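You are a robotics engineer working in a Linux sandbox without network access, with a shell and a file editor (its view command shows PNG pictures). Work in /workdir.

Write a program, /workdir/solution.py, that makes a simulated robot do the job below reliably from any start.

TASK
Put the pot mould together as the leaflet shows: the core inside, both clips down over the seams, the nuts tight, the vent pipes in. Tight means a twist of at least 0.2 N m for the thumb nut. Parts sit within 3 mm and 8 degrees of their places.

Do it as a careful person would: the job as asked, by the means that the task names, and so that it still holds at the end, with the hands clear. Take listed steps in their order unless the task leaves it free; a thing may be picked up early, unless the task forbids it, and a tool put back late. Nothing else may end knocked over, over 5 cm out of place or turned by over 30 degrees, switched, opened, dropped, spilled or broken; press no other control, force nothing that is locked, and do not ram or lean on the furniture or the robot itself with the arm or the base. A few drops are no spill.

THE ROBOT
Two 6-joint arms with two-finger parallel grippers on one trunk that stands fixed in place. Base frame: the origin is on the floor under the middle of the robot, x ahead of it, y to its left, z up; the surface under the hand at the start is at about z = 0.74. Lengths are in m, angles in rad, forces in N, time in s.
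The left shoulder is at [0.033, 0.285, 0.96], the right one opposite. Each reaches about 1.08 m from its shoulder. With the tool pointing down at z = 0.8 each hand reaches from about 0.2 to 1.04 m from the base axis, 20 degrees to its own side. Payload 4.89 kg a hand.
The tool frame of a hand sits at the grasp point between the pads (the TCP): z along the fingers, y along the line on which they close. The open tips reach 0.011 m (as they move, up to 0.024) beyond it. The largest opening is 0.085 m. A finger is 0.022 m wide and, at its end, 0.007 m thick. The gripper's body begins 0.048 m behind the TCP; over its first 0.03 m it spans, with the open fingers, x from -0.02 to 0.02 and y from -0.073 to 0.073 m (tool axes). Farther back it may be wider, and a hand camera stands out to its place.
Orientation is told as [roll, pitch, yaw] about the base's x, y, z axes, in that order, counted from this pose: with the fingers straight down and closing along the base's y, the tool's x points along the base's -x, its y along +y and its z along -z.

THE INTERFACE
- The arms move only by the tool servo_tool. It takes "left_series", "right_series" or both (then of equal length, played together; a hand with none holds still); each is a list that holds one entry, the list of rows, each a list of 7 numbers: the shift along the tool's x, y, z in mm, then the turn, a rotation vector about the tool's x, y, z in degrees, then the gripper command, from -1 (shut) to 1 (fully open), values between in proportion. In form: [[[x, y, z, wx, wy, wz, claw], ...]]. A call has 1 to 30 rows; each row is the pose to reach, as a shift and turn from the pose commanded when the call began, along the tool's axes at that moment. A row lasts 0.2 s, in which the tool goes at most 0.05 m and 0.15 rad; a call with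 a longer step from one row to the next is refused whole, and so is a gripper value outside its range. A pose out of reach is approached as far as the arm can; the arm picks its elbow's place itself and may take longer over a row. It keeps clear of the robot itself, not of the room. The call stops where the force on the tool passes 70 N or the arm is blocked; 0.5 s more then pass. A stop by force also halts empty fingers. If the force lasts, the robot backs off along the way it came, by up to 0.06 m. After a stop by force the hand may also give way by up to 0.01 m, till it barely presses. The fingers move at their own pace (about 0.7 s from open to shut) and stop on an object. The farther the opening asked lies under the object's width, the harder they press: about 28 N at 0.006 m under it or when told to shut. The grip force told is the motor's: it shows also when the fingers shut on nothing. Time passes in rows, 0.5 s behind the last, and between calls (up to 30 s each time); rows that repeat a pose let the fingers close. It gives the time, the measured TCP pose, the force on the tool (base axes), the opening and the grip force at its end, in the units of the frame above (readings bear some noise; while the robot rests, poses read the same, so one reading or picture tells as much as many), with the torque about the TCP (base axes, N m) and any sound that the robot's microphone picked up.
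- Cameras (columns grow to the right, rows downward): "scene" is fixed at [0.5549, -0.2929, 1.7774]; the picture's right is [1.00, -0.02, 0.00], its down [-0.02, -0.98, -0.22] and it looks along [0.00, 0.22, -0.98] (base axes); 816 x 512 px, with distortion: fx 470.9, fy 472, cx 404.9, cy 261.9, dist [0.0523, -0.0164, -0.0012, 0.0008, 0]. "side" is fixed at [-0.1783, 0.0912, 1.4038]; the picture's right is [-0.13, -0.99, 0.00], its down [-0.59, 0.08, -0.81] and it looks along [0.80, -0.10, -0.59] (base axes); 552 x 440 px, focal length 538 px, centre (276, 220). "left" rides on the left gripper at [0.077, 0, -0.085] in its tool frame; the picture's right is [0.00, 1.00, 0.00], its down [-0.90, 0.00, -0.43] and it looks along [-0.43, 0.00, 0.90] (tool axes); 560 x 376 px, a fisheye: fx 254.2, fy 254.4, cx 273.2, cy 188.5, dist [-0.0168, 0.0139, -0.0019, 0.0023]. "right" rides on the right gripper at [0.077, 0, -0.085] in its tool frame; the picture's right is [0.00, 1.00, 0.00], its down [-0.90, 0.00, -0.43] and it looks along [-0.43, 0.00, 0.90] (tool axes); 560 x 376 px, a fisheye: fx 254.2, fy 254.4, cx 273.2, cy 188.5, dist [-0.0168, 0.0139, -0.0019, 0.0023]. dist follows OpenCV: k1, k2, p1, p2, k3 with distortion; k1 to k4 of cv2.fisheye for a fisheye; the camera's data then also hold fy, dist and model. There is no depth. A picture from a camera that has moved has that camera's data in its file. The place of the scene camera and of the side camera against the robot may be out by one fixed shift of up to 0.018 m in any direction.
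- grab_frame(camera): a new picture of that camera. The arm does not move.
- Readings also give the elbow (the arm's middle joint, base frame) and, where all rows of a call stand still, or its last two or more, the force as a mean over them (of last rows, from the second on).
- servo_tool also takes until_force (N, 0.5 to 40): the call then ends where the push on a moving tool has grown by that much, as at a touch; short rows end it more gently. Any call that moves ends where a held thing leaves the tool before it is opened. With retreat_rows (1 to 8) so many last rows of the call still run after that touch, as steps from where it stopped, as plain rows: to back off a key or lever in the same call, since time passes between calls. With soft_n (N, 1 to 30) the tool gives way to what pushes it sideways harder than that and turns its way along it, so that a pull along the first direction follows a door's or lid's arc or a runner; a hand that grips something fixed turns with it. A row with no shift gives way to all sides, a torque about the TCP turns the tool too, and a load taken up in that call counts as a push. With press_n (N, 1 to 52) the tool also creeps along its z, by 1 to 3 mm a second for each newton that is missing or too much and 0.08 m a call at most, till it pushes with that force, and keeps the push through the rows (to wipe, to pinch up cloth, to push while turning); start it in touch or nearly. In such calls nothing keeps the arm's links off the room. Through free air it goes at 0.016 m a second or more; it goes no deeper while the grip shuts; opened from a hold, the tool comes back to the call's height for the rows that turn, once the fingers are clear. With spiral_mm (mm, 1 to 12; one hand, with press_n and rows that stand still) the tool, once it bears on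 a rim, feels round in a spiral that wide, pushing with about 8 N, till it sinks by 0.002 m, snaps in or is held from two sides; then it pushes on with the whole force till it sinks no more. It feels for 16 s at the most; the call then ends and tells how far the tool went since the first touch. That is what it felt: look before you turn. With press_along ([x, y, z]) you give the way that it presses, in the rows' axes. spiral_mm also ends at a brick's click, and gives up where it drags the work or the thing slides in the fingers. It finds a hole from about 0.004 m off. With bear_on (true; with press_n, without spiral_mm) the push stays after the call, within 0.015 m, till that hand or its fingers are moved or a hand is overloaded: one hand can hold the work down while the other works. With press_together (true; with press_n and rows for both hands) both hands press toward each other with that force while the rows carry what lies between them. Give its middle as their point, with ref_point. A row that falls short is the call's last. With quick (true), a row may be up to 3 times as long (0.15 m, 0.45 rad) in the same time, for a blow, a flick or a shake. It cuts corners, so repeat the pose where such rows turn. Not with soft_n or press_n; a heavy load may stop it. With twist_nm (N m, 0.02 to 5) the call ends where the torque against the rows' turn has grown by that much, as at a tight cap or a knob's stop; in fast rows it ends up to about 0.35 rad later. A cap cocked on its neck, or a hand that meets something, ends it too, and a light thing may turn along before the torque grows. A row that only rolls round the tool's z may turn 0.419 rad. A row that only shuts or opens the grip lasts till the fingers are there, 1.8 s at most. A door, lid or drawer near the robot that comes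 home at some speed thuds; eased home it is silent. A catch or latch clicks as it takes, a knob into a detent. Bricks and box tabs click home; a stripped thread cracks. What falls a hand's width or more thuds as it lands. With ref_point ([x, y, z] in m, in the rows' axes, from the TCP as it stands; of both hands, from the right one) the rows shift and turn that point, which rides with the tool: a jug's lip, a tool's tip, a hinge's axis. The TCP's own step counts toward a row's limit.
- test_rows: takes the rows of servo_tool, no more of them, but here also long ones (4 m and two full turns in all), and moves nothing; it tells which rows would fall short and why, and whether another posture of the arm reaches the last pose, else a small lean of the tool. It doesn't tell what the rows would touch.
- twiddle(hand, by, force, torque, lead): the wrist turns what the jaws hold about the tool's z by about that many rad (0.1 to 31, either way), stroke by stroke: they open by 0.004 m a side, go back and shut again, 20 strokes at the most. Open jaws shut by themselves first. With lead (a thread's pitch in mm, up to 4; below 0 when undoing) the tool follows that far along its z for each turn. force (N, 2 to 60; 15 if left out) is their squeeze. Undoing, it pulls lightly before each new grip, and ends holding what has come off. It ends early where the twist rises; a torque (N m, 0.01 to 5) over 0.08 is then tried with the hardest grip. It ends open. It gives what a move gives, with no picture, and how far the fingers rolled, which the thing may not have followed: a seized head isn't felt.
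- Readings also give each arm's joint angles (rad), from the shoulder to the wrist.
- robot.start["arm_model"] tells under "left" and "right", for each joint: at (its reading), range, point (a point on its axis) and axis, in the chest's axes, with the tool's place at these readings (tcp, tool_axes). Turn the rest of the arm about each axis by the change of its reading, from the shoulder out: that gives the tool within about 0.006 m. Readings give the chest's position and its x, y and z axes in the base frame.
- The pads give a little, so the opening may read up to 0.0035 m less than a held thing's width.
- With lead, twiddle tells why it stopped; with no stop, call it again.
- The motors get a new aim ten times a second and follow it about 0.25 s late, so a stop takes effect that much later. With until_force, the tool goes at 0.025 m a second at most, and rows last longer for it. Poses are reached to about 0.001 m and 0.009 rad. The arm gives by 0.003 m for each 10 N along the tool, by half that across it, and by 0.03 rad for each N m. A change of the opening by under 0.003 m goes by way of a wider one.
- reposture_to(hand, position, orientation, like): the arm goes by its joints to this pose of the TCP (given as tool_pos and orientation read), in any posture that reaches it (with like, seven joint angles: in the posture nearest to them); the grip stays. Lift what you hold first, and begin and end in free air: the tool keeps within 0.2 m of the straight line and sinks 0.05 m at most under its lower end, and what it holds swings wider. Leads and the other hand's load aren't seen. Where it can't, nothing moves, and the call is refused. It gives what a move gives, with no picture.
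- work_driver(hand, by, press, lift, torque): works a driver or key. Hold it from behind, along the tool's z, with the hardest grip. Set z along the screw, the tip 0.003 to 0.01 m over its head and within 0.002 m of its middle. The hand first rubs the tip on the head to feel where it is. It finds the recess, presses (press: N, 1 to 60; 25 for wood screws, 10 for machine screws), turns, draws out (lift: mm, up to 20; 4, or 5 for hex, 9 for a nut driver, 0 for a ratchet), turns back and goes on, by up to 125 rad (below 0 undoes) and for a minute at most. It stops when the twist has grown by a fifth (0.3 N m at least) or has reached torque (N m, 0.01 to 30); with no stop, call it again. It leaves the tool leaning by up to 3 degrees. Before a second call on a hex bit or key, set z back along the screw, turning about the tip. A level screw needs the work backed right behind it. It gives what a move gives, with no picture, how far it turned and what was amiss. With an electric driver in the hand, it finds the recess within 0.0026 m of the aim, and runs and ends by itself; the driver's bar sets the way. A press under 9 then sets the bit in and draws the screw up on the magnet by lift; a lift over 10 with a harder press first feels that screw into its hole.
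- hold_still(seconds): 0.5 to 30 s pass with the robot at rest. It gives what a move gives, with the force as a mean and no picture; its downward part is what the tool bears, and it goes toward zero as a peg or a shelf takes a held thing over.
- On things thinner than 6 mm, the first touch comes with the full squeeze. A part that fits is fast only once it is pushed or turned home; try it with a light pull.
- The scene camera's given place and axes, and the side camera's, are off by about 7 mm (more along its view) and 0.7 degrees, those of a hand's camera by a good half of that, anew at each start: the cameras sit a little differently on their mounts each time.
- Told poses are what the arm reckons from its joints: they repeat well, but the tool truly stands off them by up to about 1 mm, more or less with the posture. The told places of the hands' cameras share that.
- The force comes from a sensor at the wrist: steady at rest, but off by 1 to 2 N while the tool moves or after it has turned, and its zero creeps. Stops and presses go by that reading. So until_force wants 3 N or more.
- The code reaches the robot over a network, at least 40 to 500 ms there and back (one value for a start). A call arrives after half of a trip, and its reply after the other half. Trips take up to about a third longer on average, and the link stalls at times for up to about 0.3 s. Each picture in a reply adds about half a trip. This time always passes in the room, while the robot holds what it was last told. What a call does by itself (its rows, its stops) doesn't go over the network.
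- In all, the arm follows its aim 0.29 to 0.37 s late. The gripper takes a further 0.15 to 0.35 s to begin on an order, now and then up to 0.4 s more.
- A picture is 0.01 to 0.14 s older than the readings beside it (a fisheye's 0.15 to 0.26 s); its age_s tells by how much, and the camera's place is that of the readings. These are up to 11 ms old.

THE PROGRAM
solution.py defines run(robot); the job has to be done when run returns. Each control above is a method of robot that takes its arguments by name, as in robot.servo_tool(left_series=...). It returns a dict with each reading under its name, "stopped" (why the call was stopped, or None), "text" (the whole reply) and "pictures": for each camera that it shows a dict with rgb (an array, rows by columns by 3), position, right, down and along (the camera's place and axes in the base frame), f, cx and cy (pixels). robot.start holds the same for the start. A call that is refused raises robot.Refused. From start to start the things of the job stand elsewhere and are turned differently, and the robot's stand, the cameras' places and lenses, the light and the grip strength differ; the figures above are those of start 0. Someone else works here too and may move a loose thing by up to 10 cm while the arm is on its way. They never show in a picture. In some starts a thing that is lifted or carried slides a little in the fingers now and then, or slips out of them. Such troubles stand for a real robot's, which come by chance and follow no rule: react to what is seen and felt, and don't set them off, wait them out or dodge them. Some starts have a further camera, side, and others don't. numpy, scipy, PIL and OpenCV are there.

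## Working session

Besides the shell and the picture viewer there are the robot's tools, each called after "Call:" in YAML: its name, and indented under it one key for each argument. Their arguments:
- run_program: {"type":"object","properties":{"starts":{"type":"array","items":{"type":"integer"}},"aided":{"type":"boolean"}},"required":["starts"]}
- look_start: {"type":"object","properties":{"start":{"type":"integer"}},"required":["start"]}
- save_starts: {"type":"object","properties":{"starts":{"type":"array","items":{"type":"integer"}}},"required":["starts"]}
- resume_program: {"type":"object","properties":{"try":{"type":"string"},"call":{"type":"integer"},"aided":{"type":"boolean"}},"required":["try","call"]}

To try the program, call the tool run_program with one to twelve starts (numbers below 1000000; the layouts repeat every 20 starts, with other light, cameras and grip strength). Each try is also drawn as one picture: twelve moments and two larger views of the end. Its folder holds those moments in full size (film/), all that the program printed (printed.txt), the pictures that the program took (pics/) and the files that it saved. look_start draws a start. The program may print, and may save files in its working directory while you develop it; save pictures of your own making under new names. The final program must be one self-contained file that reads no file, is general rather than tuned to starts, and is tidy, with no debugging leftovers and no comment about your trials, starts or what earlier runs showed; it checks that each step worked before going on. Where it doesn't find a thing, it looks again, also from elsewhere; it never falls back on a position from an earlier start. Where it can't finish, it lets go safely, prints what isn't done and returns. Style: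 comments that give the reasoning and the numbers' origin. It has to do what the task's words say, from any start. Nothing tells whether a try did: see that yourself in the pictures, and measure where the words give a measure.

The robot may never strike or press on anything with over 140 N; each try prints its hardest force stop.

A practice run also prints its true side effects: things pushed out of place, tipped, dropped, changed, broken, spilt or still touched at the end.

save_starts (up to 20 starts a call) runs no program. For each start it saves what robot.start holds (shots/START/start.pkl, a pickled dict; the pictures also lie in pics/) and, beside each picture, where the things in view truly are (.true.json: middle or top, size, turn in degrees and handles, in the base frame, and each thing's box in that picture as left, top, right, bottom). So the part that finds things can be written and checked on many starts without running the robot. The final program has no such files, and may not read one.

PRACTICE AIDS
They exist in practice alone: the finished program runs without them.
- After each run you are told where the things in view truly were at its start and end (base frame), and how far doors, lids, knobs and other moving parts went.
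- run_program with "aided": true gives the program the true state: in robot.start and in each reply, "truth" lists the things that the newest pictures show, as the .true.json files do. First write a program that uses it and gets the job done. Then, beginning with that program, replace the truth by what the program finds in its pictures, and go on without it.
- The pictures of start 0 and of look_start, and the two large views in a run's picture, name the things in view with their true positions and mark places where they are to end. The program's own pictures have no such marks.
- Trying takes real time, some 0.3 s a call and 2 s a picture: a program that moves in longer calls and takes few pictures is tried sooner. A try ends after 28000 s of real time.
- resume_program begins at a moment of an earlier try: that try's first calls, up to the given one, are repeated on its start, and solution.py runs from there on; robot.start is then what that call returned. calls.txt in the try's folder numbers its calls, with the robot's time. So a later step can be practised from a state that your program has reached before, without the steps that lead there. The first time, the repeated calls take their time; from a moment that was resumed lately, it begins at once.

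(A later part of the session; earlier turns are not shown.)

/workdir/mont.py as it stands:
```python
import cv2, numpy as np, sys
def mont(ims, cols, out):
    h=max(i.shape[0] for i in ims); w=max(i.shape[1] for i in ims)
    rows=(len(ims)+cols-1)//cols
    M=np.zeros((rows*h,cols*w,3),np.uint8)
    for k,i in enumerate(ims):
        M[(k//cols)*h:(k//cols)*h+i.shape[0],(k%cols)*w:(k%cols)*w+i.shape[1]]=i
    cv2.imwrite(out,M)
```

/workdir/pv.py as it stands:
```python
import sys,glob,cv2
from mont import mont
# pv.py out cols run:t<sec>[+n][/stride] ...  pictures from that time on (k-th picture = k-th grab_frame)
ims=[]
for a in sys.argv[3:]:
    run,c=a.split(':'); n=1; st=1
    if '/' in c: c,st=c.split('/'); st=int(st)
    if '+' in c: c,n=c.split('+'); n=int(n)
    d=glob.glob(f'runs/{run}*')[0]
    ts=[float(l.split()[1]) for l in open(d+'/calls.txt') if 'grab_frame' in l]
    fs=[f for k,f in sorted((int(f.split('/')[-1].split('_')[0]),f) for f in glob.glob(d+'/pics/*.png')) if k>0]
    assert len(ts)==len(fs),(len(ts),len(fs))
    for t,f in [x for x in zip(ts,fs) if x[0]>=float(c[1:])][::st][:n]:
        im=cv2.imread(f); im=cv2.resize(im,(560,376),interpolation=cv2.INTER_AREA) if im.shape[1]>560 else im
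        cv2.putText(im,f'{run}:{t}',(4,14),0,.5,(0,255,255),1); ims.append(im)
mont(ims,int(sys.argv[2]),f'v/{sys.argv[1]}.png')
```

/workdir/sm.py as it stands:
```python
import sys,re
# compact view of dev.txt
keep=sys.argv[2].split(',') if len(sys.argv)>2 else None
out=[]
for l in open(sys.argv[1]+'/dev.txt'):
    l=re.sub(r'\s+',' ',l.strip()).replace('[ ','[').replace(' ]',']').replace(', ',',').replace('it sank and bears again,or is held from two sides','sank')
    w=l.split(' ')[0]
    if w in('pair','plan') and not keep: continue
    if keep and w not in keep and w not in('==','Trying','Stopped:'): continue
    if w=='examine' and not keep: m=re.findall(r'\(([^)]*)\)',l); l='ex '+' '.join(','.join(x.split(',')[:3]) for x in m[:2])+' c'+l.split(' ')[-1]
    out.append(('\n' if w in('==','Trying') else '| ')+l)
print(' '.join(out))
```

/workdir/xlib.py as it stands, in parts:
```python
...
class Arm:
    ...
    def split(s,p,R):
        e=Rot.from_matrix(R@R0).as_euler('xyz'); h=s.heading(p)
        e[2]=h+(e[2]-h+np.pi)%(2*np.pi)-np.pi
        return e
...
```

```bash
cd /workdir && cat src/e_arm.py src/d_view.py
```

```text
# ---------------------------------------------------------------- arms

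DOWN = turn(y=math.pi)  # the tool with its fingers straight down and no yaw
WRIST = 2.85  # the last joint turns 3.05 rad either way; the rest is margin


class Trouble(Exception):
    """A step did not work; it may be tried again."""


def upright(x, y, z, yaw):
    return shift(x, y, z) @ turn(z=yaw) @ DOWN


def claw_for(width):
    return float(np.clip(width / 42.5 - 1, -1, 1))


def tip_reach(width):
    """How far the tips stand beyond the TCP: they swing on 57 mm links, from 24 mm to 11 mm."""
    return math.sqrt(57 ** 2 - (width / 2 - 5.5) ** 2) - 33


def finger_boxes(width):
    """The fingers as boxes (low corner, high corner) in the tool's frame, from the tips up."""
    tip, gap = tip_reach(width), width / 2
    boxes = [((-11, gap, tip - 14), (11, gap + 8, tip)),
             ((-11, gap, tip - 38), (11, gap + 15, tip - 14)),
             ((-19, max(gap - 4, 4), -78), (19, 52 + gap / 2, tip - 38))]
    return np.vstack([boxes, [((low[0], -high[1], low[2]), (high[0], -low[1], high[2])) for low, high in boxes]])


def hand_boxes(width):
    return np.vstack([finger_boxes(width), [((-20, -40, -78), (20, 40, -48)),  # palm
                                            ((-42, -42, -260), (42, 42, -75)),  # body
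                                            ((40, -16, -112), (95, 16, -68)),  # camera
                                            ((-68, -18, -135), (-40, 18, -90))]])  # plug at the back


def points_in(boxes, count=2):
    """So many points along each side of the boxes: with two, their corners."""
    steps = np.indices((count,) * 3).reshape(3, -1).T / (count - 1)
    return (boxes[:, :1] + steps * (boxes[:, 1:] - boxes[:, :1])).reshape(-1, 3)


def room_for(tool, width, points):
    """How far the hand stays from these points as it comes along its fingers; below zero it hits them."""
    near = (points - tool[:3, 3]) @ tool[:3, :3]
    x, y, z = near[(np.abs(near[:, 0]) < 110) & (np.abs(near[:, 1]) < 90) & (near[:, 2] < 35)].T
    low, high = hand_boxes(width).transpose(1, 2, 0)[..., None]
    return np.max([low[0] - x, x - high[0], low[1] - y, y - high[1], z - high[2]], 0).min(initial=10)


class Box:
    """A box as a screen in front of a camera."""

    def __init__(self, low, high):
        self.low, self.high = low, high

    def hides(self, points, eye):
        with np.errstate(divide="ignore", invalid="ignore"):
            ends = np.stack([self.low - points, self.high - points]) / (eye - points)
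        return np.maximum(np.nanmax(ends.min(0), axis=1), 0) < np.minimum(np.nanmin(ends.max(0), axis=1), 1)


class Arm:
    def __init__(self, robot, name):
        self.robot, self.name = robot, name
        self.side = 1 if name == "left" else -1
        self.reply = robot.start
        self.aim = self.pose()  # the commanded pose, from which rows count
        self.claw = 1.0
        self.lens_on_tool = inv(self.aim) @ View(robot.start["pictures"][name]).told
        self.mount = np.eye(4)  # the camera's true pose, from its told one
        self.off_centre = 0.0  # where along the tool's y the fingers were last seen to meet
        self.root = np.array(robot.start["arm_model"][name]["point"][0][:2]) * 1000

    def read(self, what):
        return np.array(self.reply[f"{self.name}_{what}"], float)

    def pose(self):
        pose = shift(*self.read("tool_pos") * 1000)
        pose[:3, :3] = Rotation.from_euler("xyz", self.read("orientation")).as_matrix()
        return pose @ DOWN

    def width(self):
        return float(self.read("gripper_width")) * 1000

    def heading(self, place):
        """The yaw at which the wrist is in the middle of its range; it sits 133 mm beside the arm."""
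        x, y = place[:2] - self.root
        return math.atan2(y, x) + self.side * math.asin(min(1, 133 / math.hypot(x, y)))

    def angles(self, pose):
        """A pose's lean (about the level axes, as yawed) and its yaw within the wrist's range."""
        turned = pose @ DOWN
        x, y, z, w = Rotation.from_matrix(turned[:3, :3]).as_quat()
        heading = self.heading(place_of(pose))
        yaw = heading + wrap(2 * math.atan2(z, w) - heading)
        return np.r_[turn_of(turn(z=-yaw) @ turned)[:2], yaw]

    def level(self, pose, height):
        """The hand pointing straight down over this pose, at this height at least."""
        return upright(*pose[:2, 3], max(pose[2, 3], height), self.angles(pose)[2])

    def wrist(self, pose):
        return self.angles(pose)[2] - self.heading(place_of(pose))

    def housings(self, pose):
        """The middles of the wrist's three joint housings, by the arm's model; their radius is 60 mm."""
        heading = self.heading(place_of(pose))
        leftward = np.array([-math.sin(heading), math.cos(heading), 0])
        last = carry(pose, (0, 0, -242))
        middle = last + 100 * unit(np.cross(leftward, pose[:3, 2]))
        return np.array([last, middle, middle + 127 * self.side * leftward])

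    def line(self, start, end, step):
        """Poses from one to the other, never turning through the wrist's end stop."""
        a, b = (np.r_[place_of(pose), self.angles(pose)] for pose in (start, end))
        count = int(max(norm((b - a)[:3]) / step, (norm((b - a)[3:5]) + abs((b - a)[5])) / 0.14)) + 1
        return [shift(*p[:3]) @ turn(z=p[5]) @ turn(*p[3:5]) @ DOWN for p in np.linspace(a, b, count + 1)[1:]]

    def series(self, poses):
        """The poses as rows. Past half a turn a rotation vector grows on, where it would flip."""
        rows, last = [], np.zeros(3)
        for step in inv(self.aim) @ np.array(poses):
            last = min((turn_of(step), turn_of(step) - math.tau * unit(turn_of(step))), key=lambda v: norm(v - last))
            rows.append([*map(float, place_of(step)), *map(float, np.degrees(last)), self.claw])
        return {f"{self.name}_series": [rows]}

    def reaches(self, *targets):
        poses = [self.aim]
        for target in targets:
            line = self.line(poses[-1], target, 200)
            poses += line[::-(len(line) // 4 + 1)][::-1]
        try:
            return "every row is in reach" in self.robot.test_rows(**self.series(poses[1:]))["text"]
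        except self.robot.Refused:
            return False

    def play(self, poses, **options):
        """Runs through these poses. Returns why it stopped, if it did."""
        while poses:
            count = next((k for k, pose in enumerate(poses[:30]) if not close(pose, self.aim, math.inf, 3)), 30)
            batch, poses = poses[:count], poses[count:]
            self.reply = self.robot.servo_tool(**self.series(batch), **options)
            lag = inv(batch[-1]) @ self.pose()
            slack = 4 if poses else 1  # in mid-way the arm has not settled when a call returns
            if self.reply["stopped"] or not close(lag, np.eye(4), 2.5 * slack, 0.02 * slack):
                self.aim = self.pose()
                if "left the tool" in (self.reply["stopped"] or ""):
                    raise Trouble("the part slipped out of the fingers")
                return self.reply["stopped"] or "it fell short"
            # Joints stick by a fraction of a millimetre either way, so one reading tells only a
            # little about where the commanded pose is.
            self.aim = batch[-1] @ nudge((0 if poses else 0.3) * np.r_[place_of(lag), turn_of(lag)])
        return None

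    def go(self, *targets, step=35, halts=True):
        """Through free air, by way of these poses. Halting at each keeps it from cutting corners."""
        for _ in range(3):
            poses = [self.aim]
            for target in targets:
                if not close(target, poses[-1], 0.05, 1e-3):
                    upward = bool(target[2, 3] > poses[-1][2, 3] + 5)
                    poses += self.line(poses[-1], target, step) + [target] * (halts or upward)
            why = self.play(poses[1:] + [targets[-1]] * (not halts or len(poses) == 1))
            if not why:
                return
            if self.reply["stopped"] or norm(place_of(self.aim) - place_of(targets[-1])) > 10:
                break
            targets = targets[-1:]
        raise Trouble(f"the {self.name} hand did not arrive: {why}")

    def touch(self, target, force):
        """Goes gently toward a pose; True if it met something on the way."""
        return bool(self.play(self.line(self.aim, target, 5) + [target], until_force=force))

    def press(self, force, **options):
        """Pushes straight down."""
        down = [float(v) for v in -self.aim[2, :3]]
        self.play([self.aim] * 3, press_n=force, press_along=down, **options)
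        self.aim = self.pose()

    def grip(self, width):
        self.claw = claw_for(width)
        self.play([self.aim])

    def look(self):
        view = View(self.robot.grab_frame(camera=self.name)["pictures"][self.name], self.mount)
        view.tool, view.opening = view.told @ inv(self.lens_on_tool), self.width()
        view.screens = [(Box(low - (1, 0, 1), high + (1, 0, 1)), view.tool)
                        for low, high in finger_boxes(self.width())]
        return view
# ---------------------------------------------------------------- pictures


class View:
    """One picture with its camera. `told` is the camera's pose as the robot tells it."""

    def __init__(self, picture, mount=None):
        self.rgb = np.asarray(picture["rgb"])
        axes = np.array([picture["right"], picture["down"], picture["along"]], float).T
        self.told = shift(*np.array(picture["position"]) * 1000)
        self.told[:3, :3] = Rotation.from_matrix(axes).as_matrix()
        self.pose = self.told if mount is None else self.told @ mount
        self.focal = np.array([picture["f"], picture.get("fy", picture["f"])], float)
        self.centre = np.array([picture["cx"], picture["cy"]], float)
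        self.fisheye = picture.get("model") == "fisheye"
        self.dist = np.array(picture.get("dist", np.zeros(5)), float)
        self.size = np.array(self.rgb.shape[1::-1])
        self.smooth = cv2.GaussianBlur(self.rgb.astype(np.float32), (0, 0), 0.6)
        self.screens = []  # (shape, pose) of what is known to stand in the way
        self._tones = None

    def tones(self):
        """Hue (degrees), saturation and brightness, with the pale table taken as white."""
        if self._tones is None:
            high, low = self.smooth.max(2), self.smooth.min(2)
            pale = (low > 0.62 * high) & (high > 110)
            white = np.median(self.smooth[pale], 0) if pale.any() else 200
            self._tones = cv2.split(cv2.cvtColor(np.float32(self.smooth / white), cv2.COLOR_RGB2HSV))
        return self._tones

    def lens(self, points):
        """Pixels of points given in the camera's frame."""
        k = self.dist
        if self.fisheye:
            r = np.maximum(np.hypot(points[..., 0], points[..., 1]), 1e-9)
            a = np.arctan2(r, points[..., 2])
            s = a * a
            flat = points[..., :2] * (a * (1 + s * (k[0] + s * (k[1] + s * (k[2] + s * k[3])))) / r)[..., None]
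        else:
            flat = np.clip(points[..., :2] / np.maximum(points[..., 2:], 1.0), -1.3, 1.3)
            x, y = flat[..., 0], flat[..., 1]
            s = x * x + y * y
            flat = flat * (1 + s * (k[0] + s * (k[1] + s * k[4])))[..., None] + np.stack(
                [2 * k[2] * x * y + k[3] * (s + 2 * x * x), k[2] * (s + 2 * y * y) + 2 * k[3] * x * y], -1)
        return flat * self.focal + self.centre

    def pixels(self, points):
        return self.lens(carry(inv(self.pose), points))

    def ground(self, pixels, height):
        """Where the rays through these pixels meet a level plane."""
        camera = np.array([[self.focal[0], 0, self.centre[0]], [0, self.focal[1], self.centre[1]], [0, 0, 1]])
        undo = cv2.fisheye.undistortPoints if self.fisheye else cv2.undistortPoints
        flat = undo(np.asarray(pixels, float).reshape(-1, 1, 2), camera, self.dist)[:, 0]
        rays = np.c_[flat, np.ones(len(flat))] @ self.pose[:3, :3].T
        eye = place_of(self.pose)
        return eye + rays * ((height - eye[2]) / np.minimum(rays[:, 2], -1e-3))[:, None]

    def inside(self, pixels, margin=3):
        good = ((pixels > margin) & (pixels < self.size - 1 - margin)).all(-1)
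        if self.fisheye:  # its round field ends about 1.08 rad from the axis
            good &= np.linalg.norm((pixels - self.centre) / self.focal, axis=-1) < 1.05
        return good

    def sample(self, image, pixels):
        flat = pixels.reshape(-1, pixels.shape[-2], 2).astype(np.float32)
        values = cv2.remap(image, flat, None, cv2.INTER_CUBIC, borderMode=cv2.BORDER_REPLICATE)
        return values.reshape(pixels.shape[:-1] + image.shape[2:])

    def open_to(self, points, others=()):
        """Which of these points are in the picture and not behind something known."""
        good = self.inside(self.pixels(points))
        for shape, pose in (*self.screens, *others):
            back = inv(pose)
            good[good] = ~shape.hides(carry(back, points[good]), carry(back, place_of(self.pose)))
        return good


class Trace:
    """The edges of one shape as one picture shows them near a guessed pose."""

    def __init__(self, view, shape, pose, others, reach):
        self.view = view
        points, ways = shape.seen_edges(carry(inv(pose), place_of(view.pose)))
        at = view.pixels(carry(pose, points))
        tangent = view.pixels(carry(pose, points + ways)) - at
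        scale = view.focal[0] / np.linalg.norm(carry(pose, points) - place_of(view.pose), axis=1)
        # An edge that points at the camera has no direction in the picture.
        keep = view.open_to(carry(pose, points), others) & (np.linalg.norm(tangent, axis=1) > 0.3 * scale)
        self.points, at, tangent = points[keep], at[keep], unit(tangent[keep])
        self.normal = tangent[:, ::-1] * (1, -1)
        self.target, self.weight = at, np.zeros(len(at))
        if len(at):
            self._search(at, tangent, reach)

    def _search(self, at, tangent, reach):
        """Takes for each point the strongest change of colour across its edge, nearer ones first."""
        steps = np.arange(-reach - 1, reach + 1.01, 0.25)
        line = at[:, None] + steps[:, None] * self.normal[:, None]
        profile = sum(self.view.sample(self.view.smooth, line + s * tangent[:, None]) for s in (-1, 0, 1)) / 3
        slope = np.linalg.norm(profile[:, 4:] - profile[:, :-4], axis=2)
        steps = steps[2:-2]
        mid = slope[:, 1:-1]
        peaks = (mid >= slope[:, :-2]) & (mid > slope[:, 2:])
        merit = peaks * np.minimum(mid, 25 + 0.2 * mid) * np.exp(-(steps[1:-1] / reach) ** 2)
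        k, rows = merit.argmax(1) + 1, np.arange(len(at))
        a, b, c = slope[rows, k - 1], slope[rows, k], slope[rows, k + 1]
        offset = steps[k] + 0.125 * (a - c) / np.minimum(a - 2 * b + c, -1e-6)
        # Grain alone gives slopes of up to about 4 grey levels a pixel.
        self.weight = np.clip((b - 4) / 14, 0, 1) * (merit.max(1) > 0)
        self.target = at + np.where(self.weight > 0, offset, 0)[:, None] * self.normal

    def misses(self, camera, pose):
        """Pixels by which each edge point misses its match."""
        return ((self.view.lens(carry(inv(camera) @ pose, self.points)) - self.target) * self.normal).sum(1)


def fit(stage, spread, reaches=(5, 3, 2, 1.5, 1.5)):
    """Moves shapes (and cameras) till their edges lie on those in the pictures.

    stage(x) lists (view, camera pose, [(shape, pose), ...]) for the unknowns x, which start at
    zero and are expected within `spread`. Returns x, each shape's share of matched edges and
    the number of edge points that were in view.
    """
    spread = np.asarray(spread, float)
    x = np.zeros(len(spread))
    for reach in reaches:
        traces = []
        for view, camera, things in stage(x):
            view.pose = camera
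            traces += [Trace(view, shape, pose, things[:k] + things[k + 1:], reach)
                       for k, (shape, pose) in enumerate(things)]
        strength = np.concatenate([trace.weight for trace in traces])

        def misses(at):
            pairs = [(camera, pose) for _, camera, things in stage(at) for _, pose in things]
            return np.concatenate([trace.misses(*pair) for trace, pair in zip(traces, pairs)])

        miss = misses(x)
        slopes = np.stack([(misses(x + step) - miss) / 1e-3 for step in np.diag(spread * 1e-3)], 1)
        change = np.zeros(len(x))
        for width in (reach, reach / 2, reach / 3, reach / 3):
            # Neighbouring points share their errors, so each counts as one of 0.7 px.
            weight = strength / (1 + ((miss + slopes @ change) / width) ** 2) ** 2 / 0.7 ** 2
            change = -np.linalg.solve(slopes.T @ (slopes * weight[:, None]) + np.eye(len(x)),
                                      slopes.T @ (miss * weight) + x / spread)
        x = x + change * spread
    matched = (np.abs(misses(x)) < 0.8) * np.minimum(2 * strength, 1)
    return x, float(matched.mean()) if len(matched) else 0.0, len(matched)
```

```bash
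cd /workdir && cat src/f_find.py | sed -n 1,250p; python3 pv.py a 3 016_start90:t597+3 016_start77:t605+3
```

```text
# ---------------------------------------------------------------- the parts


class Kind:
    """One kind of thing, with what is needed to find, hold and fit it.

    hue: its range of hues in degrees (None: black). vivid: saturations at which to cut it out.
    alike: the turns that leave it as it was, but for those of a round part about its axis.
    grip: the tool in its frame. width: what the fingers then span.
    seat: its place in the base's frame; a half turn gives the other one.
    entry: the height of its foot over the table at which it meets its pin, stud, seam or hole.
    pinches: other places to hold it by when it has fallen, as (middle, line of closing, width).
    downs: its directions that may point down when it is set on the table other than upright.
    """

    def __init__(self, name, shape, hue, vivid, *, is_round=False, alike=(), count=1,
                 grip=None, width=0, seat=None, entry=0, pinches=(), downs=()):
        self.name, self.shape, self.hue, self.vivid = name, shape, hue, vivid
        self.is_round, self.alike, self.count = is_round, (turn(), *alike), count
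        self.grip, self.width, self.seat, self.entry = grip, width, seat, entry
        self.pinches, self.downs = pinches, downs

    def masks(self, view):
        """The pixels that have its colour, cut more and more strictly."""
        hue, vivid, bright = view.tones()
        if self.hue is None:  # the other parts' shady sides are as dark, but keep their colour
            return [(bright < level) & (vivid < 0.6) for level in (0.5, 0.35)]
        tinted = ((hue - self.hue[0]) % 360 < (self.hue[1] - self.hue[0]) % 360) & (bright > 0.08)
        masks = [tinted & (vivid > level) for level in self.vivid]
        if self.shape is NUT:  # brass mirrors the lamp, and is then paler, greener and brighter than the table round it
            small = cv2.resize(np.uint8(np.clip(bright * 160, 0, 255)), None, fx=0.25, fy=0.25)
            excess = bright - np.maximum(cv2.resize(cv2.medianBlur(small, 31), tuple(view.size)) / 160, 0.9)
            masks[0] |= (excess > 0.12) | (excess > np.maximum(0.1 - 0.7 * vivid, -0.08)) & (hue > 48) & (hue < 130)
        return masks

    def same(self, pose, other, distance, angle):
        """Whether these two poses of it differ by less than so many mm and rad."""
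        steps = [inv(other) @ pose @ alike for alike in self.alike]
        return any(norm(carry(step, self.shape.middle) - self.shape.middle) < distance
                   and (tilt_of(step) if self.is_round else norm(turn_of(step))) < angle for step in steps)

    def spins(self, count):
        return [turn(z=math.tau * k / count) for k in range(count if self.is_round else 1)]


# The grips keep the finger tips off the table and off whatever stands next to the seat. A half is
# held by its lug, right over the stud, so that pressing it down does not turn it in the fingers.
STEPS = (
    Kind("core", CORE, (325, 5), (0.3,), is_round=True,
         grip=upright(0, 0, 30, 0), width=52.5, seat=shift(z=18), entry=36,
         pinches=(((0, 0, 19), Y, 52.5), ((0, 0, 19), Z, 38)), downs=((1, 0, 0.04), (-1, 0, 0.04), Z)),
    Kind("half", HALF, (135, 195), (0.2,), alike=(shift(z=50) @ turn(x=math.pi),), count=2,
         grip=upright(58, 0, 38, 0), width=20, seat=shift(0.3, 0, 14), entry=82.7,
         pinches=[*(((58, 0, z), Y, 20) for z in (10, 25, 40)), ((58, 0, 25), Z, 50),
                  *(((37.6 * math.cos(a), 37.6 * math.sin(a), z), (math.cos(a), math.sin(a), 0), 7.5)
                    for a in (-1, -0.7, 0.7, 1) for z in (8, 42))],
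         downs=(-X, (49, 66, 0), (49, -66, 0))),
    Kind("clip", CLIP, (3, 29), (0.3, 0.45), alike=(shift(z=40) @ turn(y=math.pi),), count=2,
         grip=upright(0, 0, 32, math.pi / 2), width=21.5, seat=shift(0, 56.7, 14), entry=64,
         pinches=[((0, 0, z), way, width) for z in (10, 20, 30) for way, width in ((X, 21.5), (Y, 14.8))],
         downs=(X, -X, Y, -Y)),
    # The plate has no side to lie on; let go while it leans on its rim, it drops onto its underside.
    Kind("plate", PLATE, (208, 250), (0.25,), alike=(turn(z=math.pi),),
         grip=upright(0, 0, 34, 0), width=36, seat=shift(z=64), entry=82.7,
         pinches=[*(((0, 0, 22), (math.cos(a), math.sin(a), 0), 36) for a in np.arange(4) * math.pi / 4),
                  *(((x, 0, 4), way, width) for x in (-60, 60) for way, width in ((Y, 26), (Z, 8))),
                  *(((0, y, 4), Z, 8) for y in (-33, 33))],
         downs=[Z, *((x * lean, y * lean, -1) for x, y in ((1, 0), (-1, 0), (0, 1), (0, -1)) for lean in (0.8, 2.7))]),
    Kind("nut", NUT, (26, 90), (0.3, 0.5), is_round=True, count=2,
         grip=upright(0, 0, 26.5, 0), width=26, seat=shift(*STUDS[0], 72), entry=82.7,
         pinches=[*(((0, 0, z), Y, 26) for z in (5.5, 8, 12)), ((0, 0, 7.5), Z, 15)], downs=(X, -X, Z)),
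    Kind("pipe", PIPE, None, (), is_round=True, count=2,
         grip=upright(0, 0, 57, 0), width=12, seat=shift(*VENTS[0], 64), entry=72,
         pinches=[*(((0, 0, z), Y, 11.6) for z in (18, 32, 45)), ((0, 0, 26.5), Z, 53)], downs=(X, -X)),
)
PIPE_RACK = Kind("rack", RACK, (27, 68), (0.12, 0.17, 0.24, 0.33))
RACK_HOLES = (shift(28, 0, 12), shift(-28, 0, 12))


class Thing:
    """A thing where it was seen. guesses: the poses that would explain the sight, best first."""

    def __init__(self, kind, guesses, score=1.0):
        self.kind, self.guesses, self.pose, self.score = kind, guesses, guesses[0], score
        self.studied = False  # whether it was seen from all sides, so that it need not stand upright

    def middle(self):
        return carry(self.pose, self.kind.shape.middle)

    def body(self):
        return self.kind.shape, self.pose


class Hold:
    """How a part sits in the fingers. The camera rides with them, so its edges keep their pixels unless it slides."""

    def __init__(self, view, part, width):
        self.part, self.width = part, width
        self.first = self.pose = inv(view.tool) @ part.pose
        trace = Trace(view, *part.body(), (), 2)
        clear = trace.weight > 0.3
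        self.points, self.normal = carry(self.first, trace.points[clear]), trace.normal[clear]
        self.offset = (trace.target - view.pixels(carry(part.pose, trace.points)))[clear]
        self.sharpest = self._sharpness(view, [np.eye(4)])[0]

    def _sharpness(self, view, slides):
        """For each slide, how clearly the picture has edges where the part's would then be."""
        at = np.array([view.pixels(carry(view.tool @ slide, self.points)) for slide in slides]) + self.offset
        tones = np.array([view.sample(view.smooth, at + step * self.normal) for step in (-2, -1, -0.5, 0.5, 1, 2)])
        before, on, after = np.linalg.norm(tones[1::2] - tones[::2], axis=-1)
        return (np.maximum(on - np.maximum(before, after), 0) / (on + 6)).mean(1)

    def follow(self, view):
        """A part slides downward, or turns between the pads about 5 mm from their tips. False if no slide fits."""
        pivot, down = (0, 0, tip_reach(self.width) - 5), -view.tool[2, :3]
        slides = np.array([shift(*down * drop) @ about(pivot, turn(y=angle))
                           for drop in np.arange(-2, 16, 0.3) for angle in np.arange(-0.2, 0.2, 0.006)])
        sharpness = self._sharpness(view, slides) / self.sharpest
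        # Edges behind the part can mimic a slide, so having stayed put counts a quarter more.
        moved = np.linalg.norm((slides @ self.first - self.pose)[:, :3, 3], axis=1)
        best = np.argmax(sharpness * (1 + 0.25 * np.exp(-(moved / 1.5) ** 2)))
        print("   in hand", place_of(slides[best] @ self.first) - place_of(self.first), round(math.degrees(turn_of(slides[best])[1]), 1), round(sharpness[best], 2))  #dev
        if sharpness[best] > 0.45:
            self.pose = slides[best] @ self.first
        return sharpness[best] > 0.35


# ---------------------------------------------------------------- finding things


def silhouette(view, shape, pose, corner, zoom, size):
    """The shape as the camera sees it, in a square window of the picture."""
    mask = np.zeros((size, size), np.uint8)
    for wall in shape.solids:
        lower, upper = np.int32((view.pixels(carry(pose, wall)) - corner) * zoom * 16)
        for face in (lower, upper, *np.stack([lower, upper, np.roll(upper, 1, 0), np.roll(lower, 1, 0)], 1)):
            cv2.fillPoly(mask, [face], 1, shift=4)
    return mask


def centre_of(mask):
    moments = cv2.moments(np.uint8(mask), True)
    return np.array([moments["m10"], moments["m01"]]) / max(moments["m00"], 1)


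def explain(view, kind, outline):
    """The standing thing that would show as this patch of the picture, scored by how well they overlap."""
    shape, size = kind.shape, 128
    middle, radius = cv2.minEnclosingCircle(outline)
    x, y, height = view.ground(middle, TABLE + shape.middle[2])[0]
    expected = shape.radius * view.focal[0] / norm((x, y, height) - place_of(view.pose))
    if not 0.5 * expected < radius < 1.4 * expected:
        return None
    zoom = 40 / max(expected, radius)
    corner = np.array(middle) - size / 2 / zoom
    window = np.array([[zoom, 0, -corner[0] * zoom], [0, zoom, -corner[1] * zoom]])
    solid = cv2.drawContours(np.zeros(view.rgb.shape[:2], np.uint8), [outline], 0, 255, -1)
    patch = np.uint8(cv2.warpAffine(solid, window, (size, size)) > 127)
    # A loose part has bare table round it; a knot in the floor or a piece of a drawing has not.
    rim = cv2.dilate(patch, np.ones((25, 25))) > cv2.dilate(patch, np.ones((15, 15)))
    _, vivid, bright = (cv2.warpAffine(tone, window, (size, size))[rim] for tone in view.tones())
    if np.mean((vivid < 0.3) & (bright > 0.4)) < 0.4:
        return None
    tries = []
    for yaw in np.arange(0, math.tau, math.tau if kind.is_round else math.pi / 12):
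        pose = shift(x, y, TABLE) @ turn(z=yaw) @ shift(*-shape.middle[:2])
        drawn = silhouette(view, shape, pose, corner, zoom, size)
        centres = np.array([centre_of(drawn), centre_of(patch)])
        drawn = np.roll(drawn, np.int32(np.round(centres[1] - centres[0]))[::-1], (0, 1))
        start, end = view.ground(centres / zoom + corner, height)
        tries.append(((drawn & patch).sum() / (drawn | patch).sum(), shift(*end - start) @ pose))
        if patch.sum() < 0.25 * drawn.sum():
            return None
    peaks = [this for k, this in enumerate(tries) if tries[k - 1][0] <= this[0] >= tries[(k + 1) % len(tries)][0]]
    peaks.sort(key=lambda peak: -peak[0])
    return Thing(kind, [pose for _, pose in peaks[:4]], peaks[0][0])


def sightings(view, kind, near, within):
    """The standing things of this kind that the picture shows within so many mm of a place, best first."""
    found = []
    for mask in kind.masks(view):
        for outline in cv2.findContours(np.uint8(mask), cv2.RETR_LIST, cv2.CHAIN_APPROX_NONE)[0]:
            middle = outline[:, 0].mean(0)
            if (cv2.contourArea(outline, True) < -8 and view.inside(middle, 8)
                    and norm((view.ground(middle, TABLE + 20)[0] - near)[:2]) < within):
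                found.append(explain(view, kind, outline))
    things = []
    for thing in sorted((thing for thing in found if thing and thing.score > 0.45), key=lambda t: -t.score):
        if all(norm(thing.middle() - other.middle()) > 12 for other in things):
            things.append(thing)
    return things


def colour_share(views, kind, pose, others=()):
    """Of the surface that the cameras should see of a part there, the share that has its colour."""
    skin, hits = kind.shape.skin, []
    for view in views:
        eye = carry(inv(pose), place_of(view.pose))
        points = carry(pose, skin[~kind.shape.hides(skin + 4 * unit(eye - skin), eye)])
        columns, rows = np.int32(np.round(view.pixels(points[view.open_to(points, others)]))).T
        hits += list(kind.masks(view)[0][rows, columns])
    return float(np.mean(hits)) if len(hits) > 10 else 0.0


def flat(pose, x):
    """The pose moved over the table: two shifts and a turn about the upright through it."""
    return shift(x[0], x[1]) @ about(place_of(pose), turn(z=x[2])) @ pose


def locate(view, bodies, spread, reaches=(8, 5, 3, 2, 1.5, 1.5)):
    """Slides these bodies over the table as one till they match the picture.

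    Returns the first one's pose, the share of edges matched and the number of edge points in view.
    """
    first, camera = bodies[0][1], view.pose
    back = inv(first)
    x, match, count = fit(lambda x: [(view, camera, [(shape, flat(first, x) @ back @ pose) for shape, pose in bodies])],
                          spread, reaches)
    return flat(first, x), match, count


def base_sightings(view):
    """Likely poses of the base, each with a score. It mirrors the room, so only its outline tells it."""
    cell = 2.5
    xs, ys = np.arange(150, 1000, cell), np.arange(-500, 500, cell)
    pixels = view.pixels(np.stack(np.broadcast_arrays(xs[None], ys[:, None], TABLE + 14), -1))
    top = view.sample(view.smooth, pixels).mean(2)
    slope = (cv2.Sobel(top, -1, 1, 0) + 1j * cv2.Sobel(top, -1, 0, 1)) / 8 * view.inside(pixels)
    # Squaring the slope makes an edge count the same whichever of its sides is the darker.
    edges = ndimage.gaussian_filter(slope ** 2 / (np.abs(slope) ** 2 + 3 ** 2), 0.8)
    # The upper rims of the slab and of its round boss.
    rims = BASE.edges[(BASE.edges[:, 11] == 1) & (BASE.edges[:, 2] < 20)]
    yaws, scores = np.arange(0, math.pi, 0.06), []
    for yaw in yaws:
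        at = np.int32(np.round(carry(turn(z=yaw), rims[:, :3])[:, :2] / cell)) + 46
        kernel = np.zeros((93, 93), complex)
        np.add.at(kernel, (at[:, 1], at[:, 0]), ((rims[:, 6] + 1j * rims[:, 7]) * np.exp(1j * yaw)) ** 2)
        scores.append(sum(cv2.filter2D(np.float32(part(edges)), -1, np.float32(part(kernel)))
                          for part in (np.real, np.imag)) / len(rims))
    best, which, found = np.max(scores, 0), np.argmax(scores, 0), []
    for _ in range(3):
        row, column = np.unravel_index(best.argmax(), best.shape)
        found.append((float(best.max()), shift(xs[column], ys[row], TABLE) @ turn(z=yaws[which[row, column]])))
        cv2.circle(best, (int(column), int(row)), 20, 0, -1)
    return found
```

View /workdir/v/a.png

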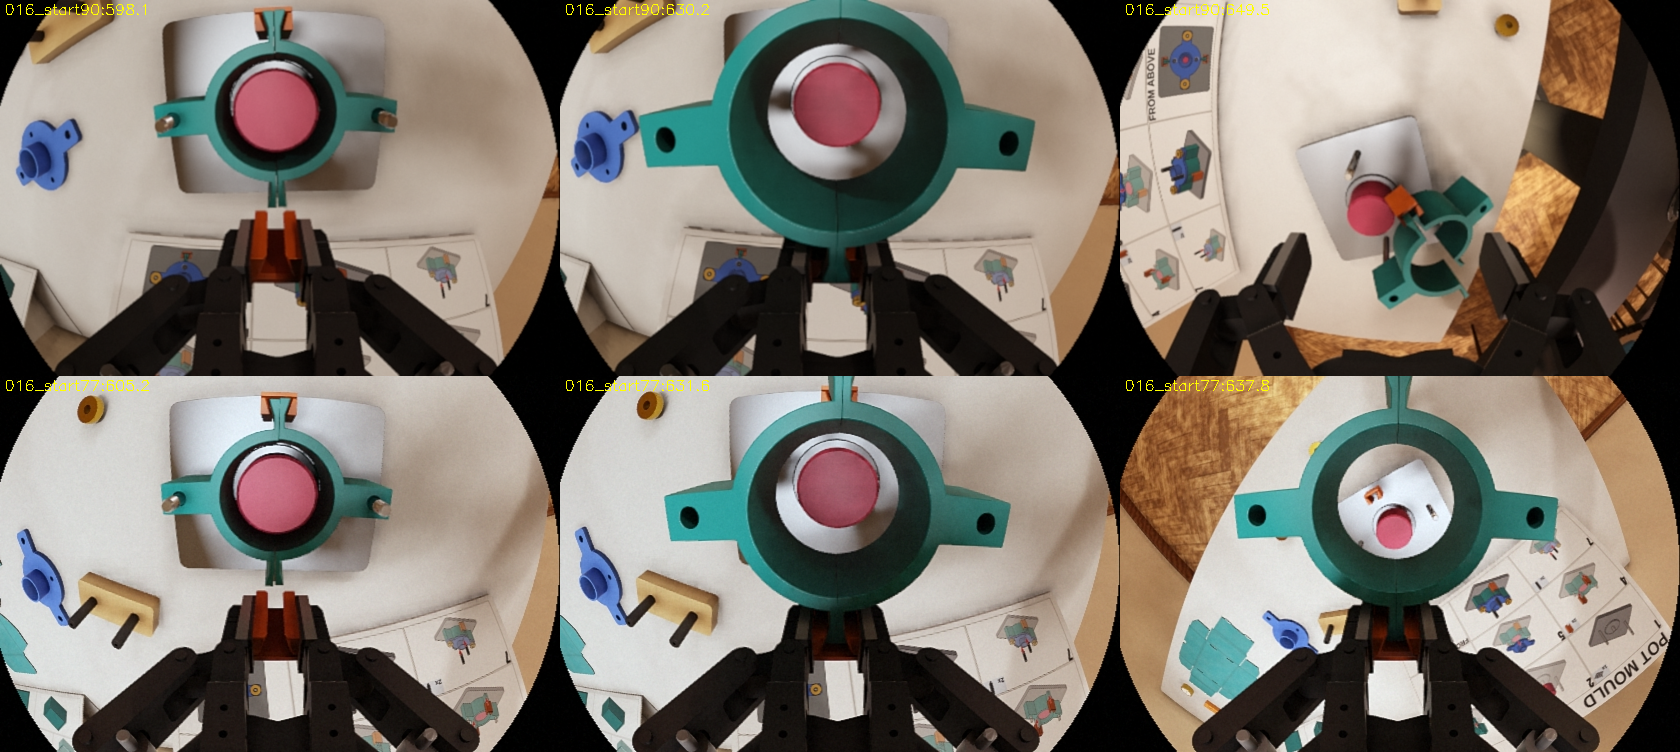

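```bash
cd /workdir && ls runs | tr '\n' ' '; echo; python3 - <<'E'
import glob,re,collections
import numpy as np
rows=collections.defaultdict(list)
for f in sorted(glob.glob('runs/01[0-6]*/dev.txt')):
    k=None; cur=None
    for l in open(f):
        w=l.split()
        if not w: continue
        if w[0]=='==': k=w[1]
        if w[0] in('down','spiral','press'):
            v=np.array(re.search(r'\[([^]]*)\]',l).group(1).split(),float)
            if w[0]=='down': cur=[f.split('/')[1]]; rows[k].append(cur)
            cur.append((w[0][0],*v))
for k,v in rows.items():
    plain=[r for r in v if len(r)<=3 and abs(r[1][3])<2.5]
    print(k,len(v),'plain',len(plain),'z',np.percentile([r[-1][3] for r in plain],[0,10,50,90,100]))
    for r in v:
        if r in plain or r[0]=='016_start77' and k=='plate': continue
        if k=='half' and abs(r[-1][3])<1.5 and np.hypot(*r[-1][1:3])<3: continue
        print('   ',r[0],' '.join('%s(%g,%g,%g)'%x for x in r[1:]))
E
ls runs/016_start90/pics | head -8
```

```text
002_start2 003_start2 004_start2 005_start1 006_start20 006_start23 006_start25 006_start26 006_start27 006_start32 007_start40 007_start42 007_start45 007_start48 008_start40 008_start42 008_start45 008_start48 009_start41 009_start43 009_start44 009_start46 009_start47 009_start49 009_start50 009_start51 010_start51 011_start52 011_start53 011_start54 012_start52 013_start60 013_start61 013_start62 013_start63 013_start64 013_start65 013_start66 013_start67 013_start68 013_start69 014_start66 015_start70 015_start71 015_start72 015_start73 015_start74 015_start75 015_start76 015_start87 016_start77 016_start78 016_start79 016_start81 016_start82 016_start90 
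core 27 plain 25 z [-0.7  -0.4  -0.1   0.16  0.6 ]
    013_start65 d(0.3,0.7,14.1) s(-0.3,1.1,-0) p(-0.2,1.1,-0.1)
    015_start74 d(-0.2,-0.1,15.3) s(-1.7,0.9,0.9) p(-1.7,0.9,0.9)
half 68 plain 12 z [-1.2 -0.6 -0.3  0.2  0.2]
    013_start62 d(0.3,-0.3,57.2) s(0.8,-0.8,43.5) s(0.6,-1.1,43.3) s(0.8,-0.8,43.3)
    013_start63 d(0.2,0.2,50.1) s(1.9,1.3,44.9) s(1.8,1.5,45) s(1.9,1.3,45)
    013_start65 d(0.5,-0.2,68.9) s(-0.6,0.8,44.9) s(-1.1,1,44.6) s(-1.4,1.1,44.7)
    013_start67 d(-0.2,0.2,68.6) s(0.1,-0.9,57.6) s(-2.4,-2.5,44.2) s(-2.5,-2.4,44)
    013_start69 d(0.8,-0.2,56.7) s(0.7,0.6,-1.8) p(0.7,0.6,-1.8)
    015_start70 d(0.3,-0.3,49) s(-1,-1.2,44.2) s(-1,-1.2,44.2) s(-1.3,-1.1,44.1)
    015_start70 d(0.1,-0.6,58.4) s(0.8,-1.4,45.9) s(0.7,-1.6,45) s(-0.3,-0.8,44.5)
    015_start71 d(-0.2,-0.3,57.7) s(-0.1,-0.8,45.2) s(-0.6,-0.8,45) s(-0.8,-1,44.3)
    015_start74 d(0.2,0.3,57.7) s(1,-0.4,44.8) s(1.5,-0.5,44.6) s(1.2,-0.2,44.6)
    015_start75 d(0.6,0.3,68.8) s(-0.5,2.3,57.7) s(-0.3,3.3,-0.1) p(-0.2,3.4,-0.1)
    015_start76 d(0,-0.9,58.1) s(-1.9,-0.8,44.7) s(-2,-0.9,44.6) s(-2.1,-0.8,44.5)
    016_start78 d(0.9,-0.4,69) s(1.1,2.8,58.1) s(1.2,-0,44.9) s(1.2,-0.1,44.6)
    016_start81 d(0.8,0.1,68.7) s(-1,0.2,57.7) s(-1.3,-1.8,45.1) s(-1.2,-1.9,44.9)
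    016_start81 d(-0.4,-0.8,58) s(-1.3,-2.1,45.5) s(-2.3,-1.7,45.1) s(-2.7,-1.4,44.6)
    016_start81 d(-0,-0.3,67.7) s(-1.5,-1.9,45.4) s(-2,-1.8,45) s(-2.8,-1.9,44.3)
    016_start81 d(0.2,0.4,68.9) s(-0,0.1,57.8) s(-1.9,-1.6,44.3) s(-2.3,-1.4,44.2)
    016_start81 d(-0.5,-0.2,57.8) s(-1.9,-2.3,44.3) s(-2.3,-2.1,44.2) s(-2.7,-2,44.1)
clip 53 plain 45 z [-1.4  -0.66 -0.1   0.3   0.5 ]
    013_start63 d(-0.1,-0.2,49) s(2.9,-1.1,-0.3) p(2.9,-0.9,-0.4)
    013_start63 d(0,-0.5,49.5) s(0.7,0.7,-0) p(0.9,0.4,-0.1)
    013_start67 d(1,0.1,49.4) s(-1.1,-0.6,-0.7) p(-1,-0.5,-0.8)
    013_start68 d(-0.6,1,50) s(0,-1.5,-0.3) p(0.2,-1.5,-0.3)
    015_start87 d(-0.4,0.1,49.7) s(1.7,-1.3,0) p(1.8,-1.4,-0.1)
    015_start87 d(0.1,-0.3,50.2) s(0.1,-0.9,0.3) p(0.3,-1,0.2)
    016_start77 d(0.1,0.1,49.8) s(5.2,2.2,-0.4)
    016_start90 d(0.6,0.4,2.6) s(1.9,-1,2.7) s(-0.9,1.8,2.6) s(3.8,0.4,2.8)
plate 63 plain 7 z [-0.5  -0.44 -0.3  -0.12  0.  ]
    011_start53 d(-0.3,0.3,18.6) s(-0.1,-0.8,3.6) s(-0.4,-0.6,-1.1) p(-0.4,-0.6,-1.1)
    011_start54 d(-1,-0.3,18.8) s(0.5,1.8,-0.3) p(0.8,2,-0.3)
    013_start60 d(0.5,-0.3,18.1) s(-0.2,1.8,10.1) s(2.6,-0.3,-0.7) p(2.8,0,-0.7)
    013_start61 d(0.9,0,18.6) s(1.6,0.1,-0.5) p(1.9,0.4,-0.6)
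    013_start62 d(-0.1,-0,18.7) s(1.2,-0.9,7.6) s(2,-1,-0.7) p(2.4,-0.8,-0.7)
    013_start63 d(0.4,-0.1,6.9) s(-0.7,-0.5,-0.5) p(-0.2,-0.4,-0.5)
    013_start64 d(0.2,0.2,19.1) s(-0.5,-1.2,0.2) p(0,-0.9,0.2)
    013_start65 d(0.5,0.2,8.1) s(2.1,1.3,0.3) p(2.2,1.3,0.2)
    015_start71 d(-0,0,18.7) s(0.9,1.9,7.7) s(0.7,2.9,-0.4) p(0.8,3.1,-0.4)
    015_start72 d(0.3,-0.3,5.6) s(-1.7,-3.6,-0.6) p(-1.6,-3.6,-0.7)
    015_start73 d(0.2,0.4,18.6) s(-1,0.6,-0.3) p(-0.9,0.6,-0.3)
    015_start74 d(0.2,-0.1,18.3) s(1.6,-0.8,-0.5) p(1.7,-0.7,-0.5)
    015_start75 d(-0.4,-0.2,7.4) s(-0.9,-0.3,-0.3) p(-0.8,-0.2,-0.4)
    015_start87 d(0.3,0.4,8) s(0.1,-0.9,-0.5) p(0.5,-0.7,-0.3)
    016_start78 d(-0.1,0.2,7.7) s(0.4,0.8,-0.3) p(0.8,1.2,-0.3)
    016_start81 d(0.5,0.6,7.6) s(0.6,1.8,-0.5) p(1,2.1,-0.5)
    016_start82 d(1.3,0.8,8) s(1.8,1.3,-0.4) p(1.9,1.3,-0.4)
nut 47 plain 41 z [-0.4  0.1  0.4  1.2  2.3]
    011_start53 d(-0.1,-0.1,2.8) s(-0.8,0.3,-1.2)
    013_start60 d(0.5,0.5,4.1) s(2.2,-1,0.3)
    013_start62 d(-0.3,-0.5,3.7) s(1.1,0.5,-0.8)
    013_start64 d(0.9,-0.1,2.6) s(1.2,-1.2,-0.1)
    015_start72 d(0.7,0.8,4) s(-0.3,-0.5,-0.7)
    016_start82 d(0.3,0.2,3.8) s(0.4,3.3,-1.4)
pipe 46 plain 39 z [-2.3 -0.5  0.   0.2  1.1]
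    013_start60 d(-0.3,0.3,8) s(-0.9,-1,0.1) p(-0.8,-1,0.1)
    013_start66 d(0.2,0.3,8) s(0.7,-0.1,-0.1) p(0.8,-0.1,-0.1)
    013_start69 d(0.1,0.2,8.2) s(-0.3,-2,-0.2) p(-0.2,-2,-0.2)
    013_start69 d(0.1,-0.6,7.8) s(0.2,0.5,-0.1) p(0.2,0.5,-0.1)
    015_start71 d(0.1,-0.1,7.8) s(-2.5,-3.7,-0.4) p(-2.5,-3.5,-0.4)
    015_start71 d(0.2,0.2,7.2) s(-1.2,-1.5,-1) p(-1.1,-1.3,-1)
    015_start72 d(0.4,-0.3,7.6) s(-2.4,-1.2,-0.8) p(-2.4,-0.9,-1)
000_left.json
000_left.png
000_right.json
000_right.png
000_scene.json
000_scene.png
000_side.json
000_side.png
```

```bash
cd /workdir; python3 sm.py runs/016_start81 in,base,down,spiral,press,after,held,INJECT | sed -n 3,6p | cut -c1-1500; grep -n "" runs/016_start81/calls.txt | awk '$2>180 && $2<300' | cut -d: -f2 | tr '\n' ';'; python3 - <<'E'
import glob,re
for f in sorted(glob.glob('runs/01[3-6]*/dev.txt')):
    k=None;n=0;out=[]
    for l in open(f):
        w=l.split()
        if not w: continue
        if w[0]=='==': k=w[1]
        if k=='half':
            if w[0]=='after': n+=1; out.append('|')
            if w[0] in('down','spiral'):
                v=re.search(r'\[([^]]*)\]',l).group(1).split(); out.append(w[0][0]+str(round(float(v[2]))))
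    print(f.split('/')[1],' '.join(out))
E
```

```text
== half t 107 | held [-59.5 0. 38.] 0.97 w 20.0 | in hand [0.1 0. 0.3] 0.2 0.63 | base [-0.1 0.1] 0.79 430 | down [0.8 -0.3 69.] | spiral [-1. -2.3 0.1] ank and bears again,or is held from two side | press [-0.9 -2.4 0.1] | base [0. -1.1] 0.85 512 | after [-0.3 0. 0.2 -0.] 0.91 0.98 
== half t 152 | held [58. -0.6 38.] 0.87 w 20.0 | INJECT 0.92 [20.8 44.6 106.4] 
Trying again: injected drop. 
== half t 187 | base [-0.1 0.8] 0.86 1330 | base [0.3 0.2] 0.85 1088 | held [19.4 35.4 44.1] 0.46 w 10.4 
82 180.7 s servo_tool;83 182.1 s servo_tool;84 183.7 s servo_tool;85 185.0 s servo_tool;86 186.6 s servo_tool;87 186.7 s test_rows;88 192.2 s servo_tool;89 194.0 s servo_tool;90 194.1 s grab_frame;91 194.2 s test_rows;92 197.3 s servo_tool;93 197.4 s grab_frame;94 197.6 s test_rows;95 200.7 s servo_tool;96 200.8 s grab_frame;97 200.9 s test_rows;98 204.1 s servo_tool;99 204.2 s grab_frame;100 205.0 s test_rows;101 210.6 s servo_tool;102 214.4 s servo_tool;103 214.4 s grab_frame;104 214.6 s test_rows;105 217.7 s servo_tool;106 217.8 s grab_frame;107 217.9 s test_rows;108 221.1 s servo_tool;109 221.2 s grab_frame;110 221.3 s test_rows;111 224.5 s servo_tool;112 224.6 s grab_frame;113 231.4 s test_rows;114 237.2 s servo_tool;115 239.9 s servo_tool;116 241.1 s servo_tool;117 246.1 s servo_tool;118 247.6 s servo_tool;119 247.7 s grab_frame;120 249.5 s servo_tool;121 249.8 s test_rows;122 256.6 s servo_tool;123 260.7 s servo_tool;124 262.8 s servo_tool;125 264.1 s servo_tool;126 265.9 s servo_tool;127 265.9 s test_rows;128 270.5 s servo_tool;129 270.6 s grab_frame;130 270.7 s test_rows;131 273.9 s servo_tool;132 274.0 s grab_frame;133 274.1 s test_rows;134 277.3 s servo_tool;135 277.4 s grab_frame;136 277.5 s test_rows;137 280.7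 s servo_tool;138 280.7 s grab_frame;139 288.8 s test_rows;140 294.4 s servo_tool;141 298.3 s servo_tool;142 298.4 s grab_frame;143 298.6 s test_rows;013_start60 d69 s57 s-1 | d69 s58 s0 |
013_start61 d58 s0 | d58 s0 |
013_start62 d58 s-1 | d57 s44 s43 s43 d-1 |
013_start63 d57 s0 | d50 s45 s45 s45 d50 s0 |
013_start64 d68 s0 | d69 s58 s0 |
013_start65 d68 s0 | d69 s45 s45 s45 d68 s0 |
013_start66 d58 s0 | d-1 |
013_start67 d0 | d69 s58 s44 s44 d58 s0 |
013_start68 d0 | d69 s58 s0 |
013_start69 d0 | d57 s-2 |
015_start70 d58 s0 | d49 s44 s44 s44 d58 s46 s45 s44 d59 s1 |
015_start71 d69 s58 s0 | d58 s45 s45 s44 d0 |
015_start72 d57 s0 | d0 |
015_start73 d69 s0 | d69 s58 s0 |
015_start74 d0 | d58 s45 s45 s45 d58 s45 s0 |
015_start75 d69 s58 s1 | d69 s58 s0 |
015_start76 d0 | d58 s45 s45 s44 d0 |
015_start87 d58 s0 | d58 s0 |
016_start77 d58 s0 | d68 s57 s0 |
016_start78 d58 s0 | d69 s58 s45 s45 d69 s0 |
016_start79 d58 s0 | d58 s0 |
016_start81 d69 s0 | d69 s58 s45 s45 d58 s46 s45 s45 d68 s45 s45 s44 d69 s58 s44 s44 d58 s44 s44 s44 d58 s0 |
016_start82 d58 s0 | d69 s45 s45 s0 |
016_start90 d69 s58 s0 | d58 s0 |
```

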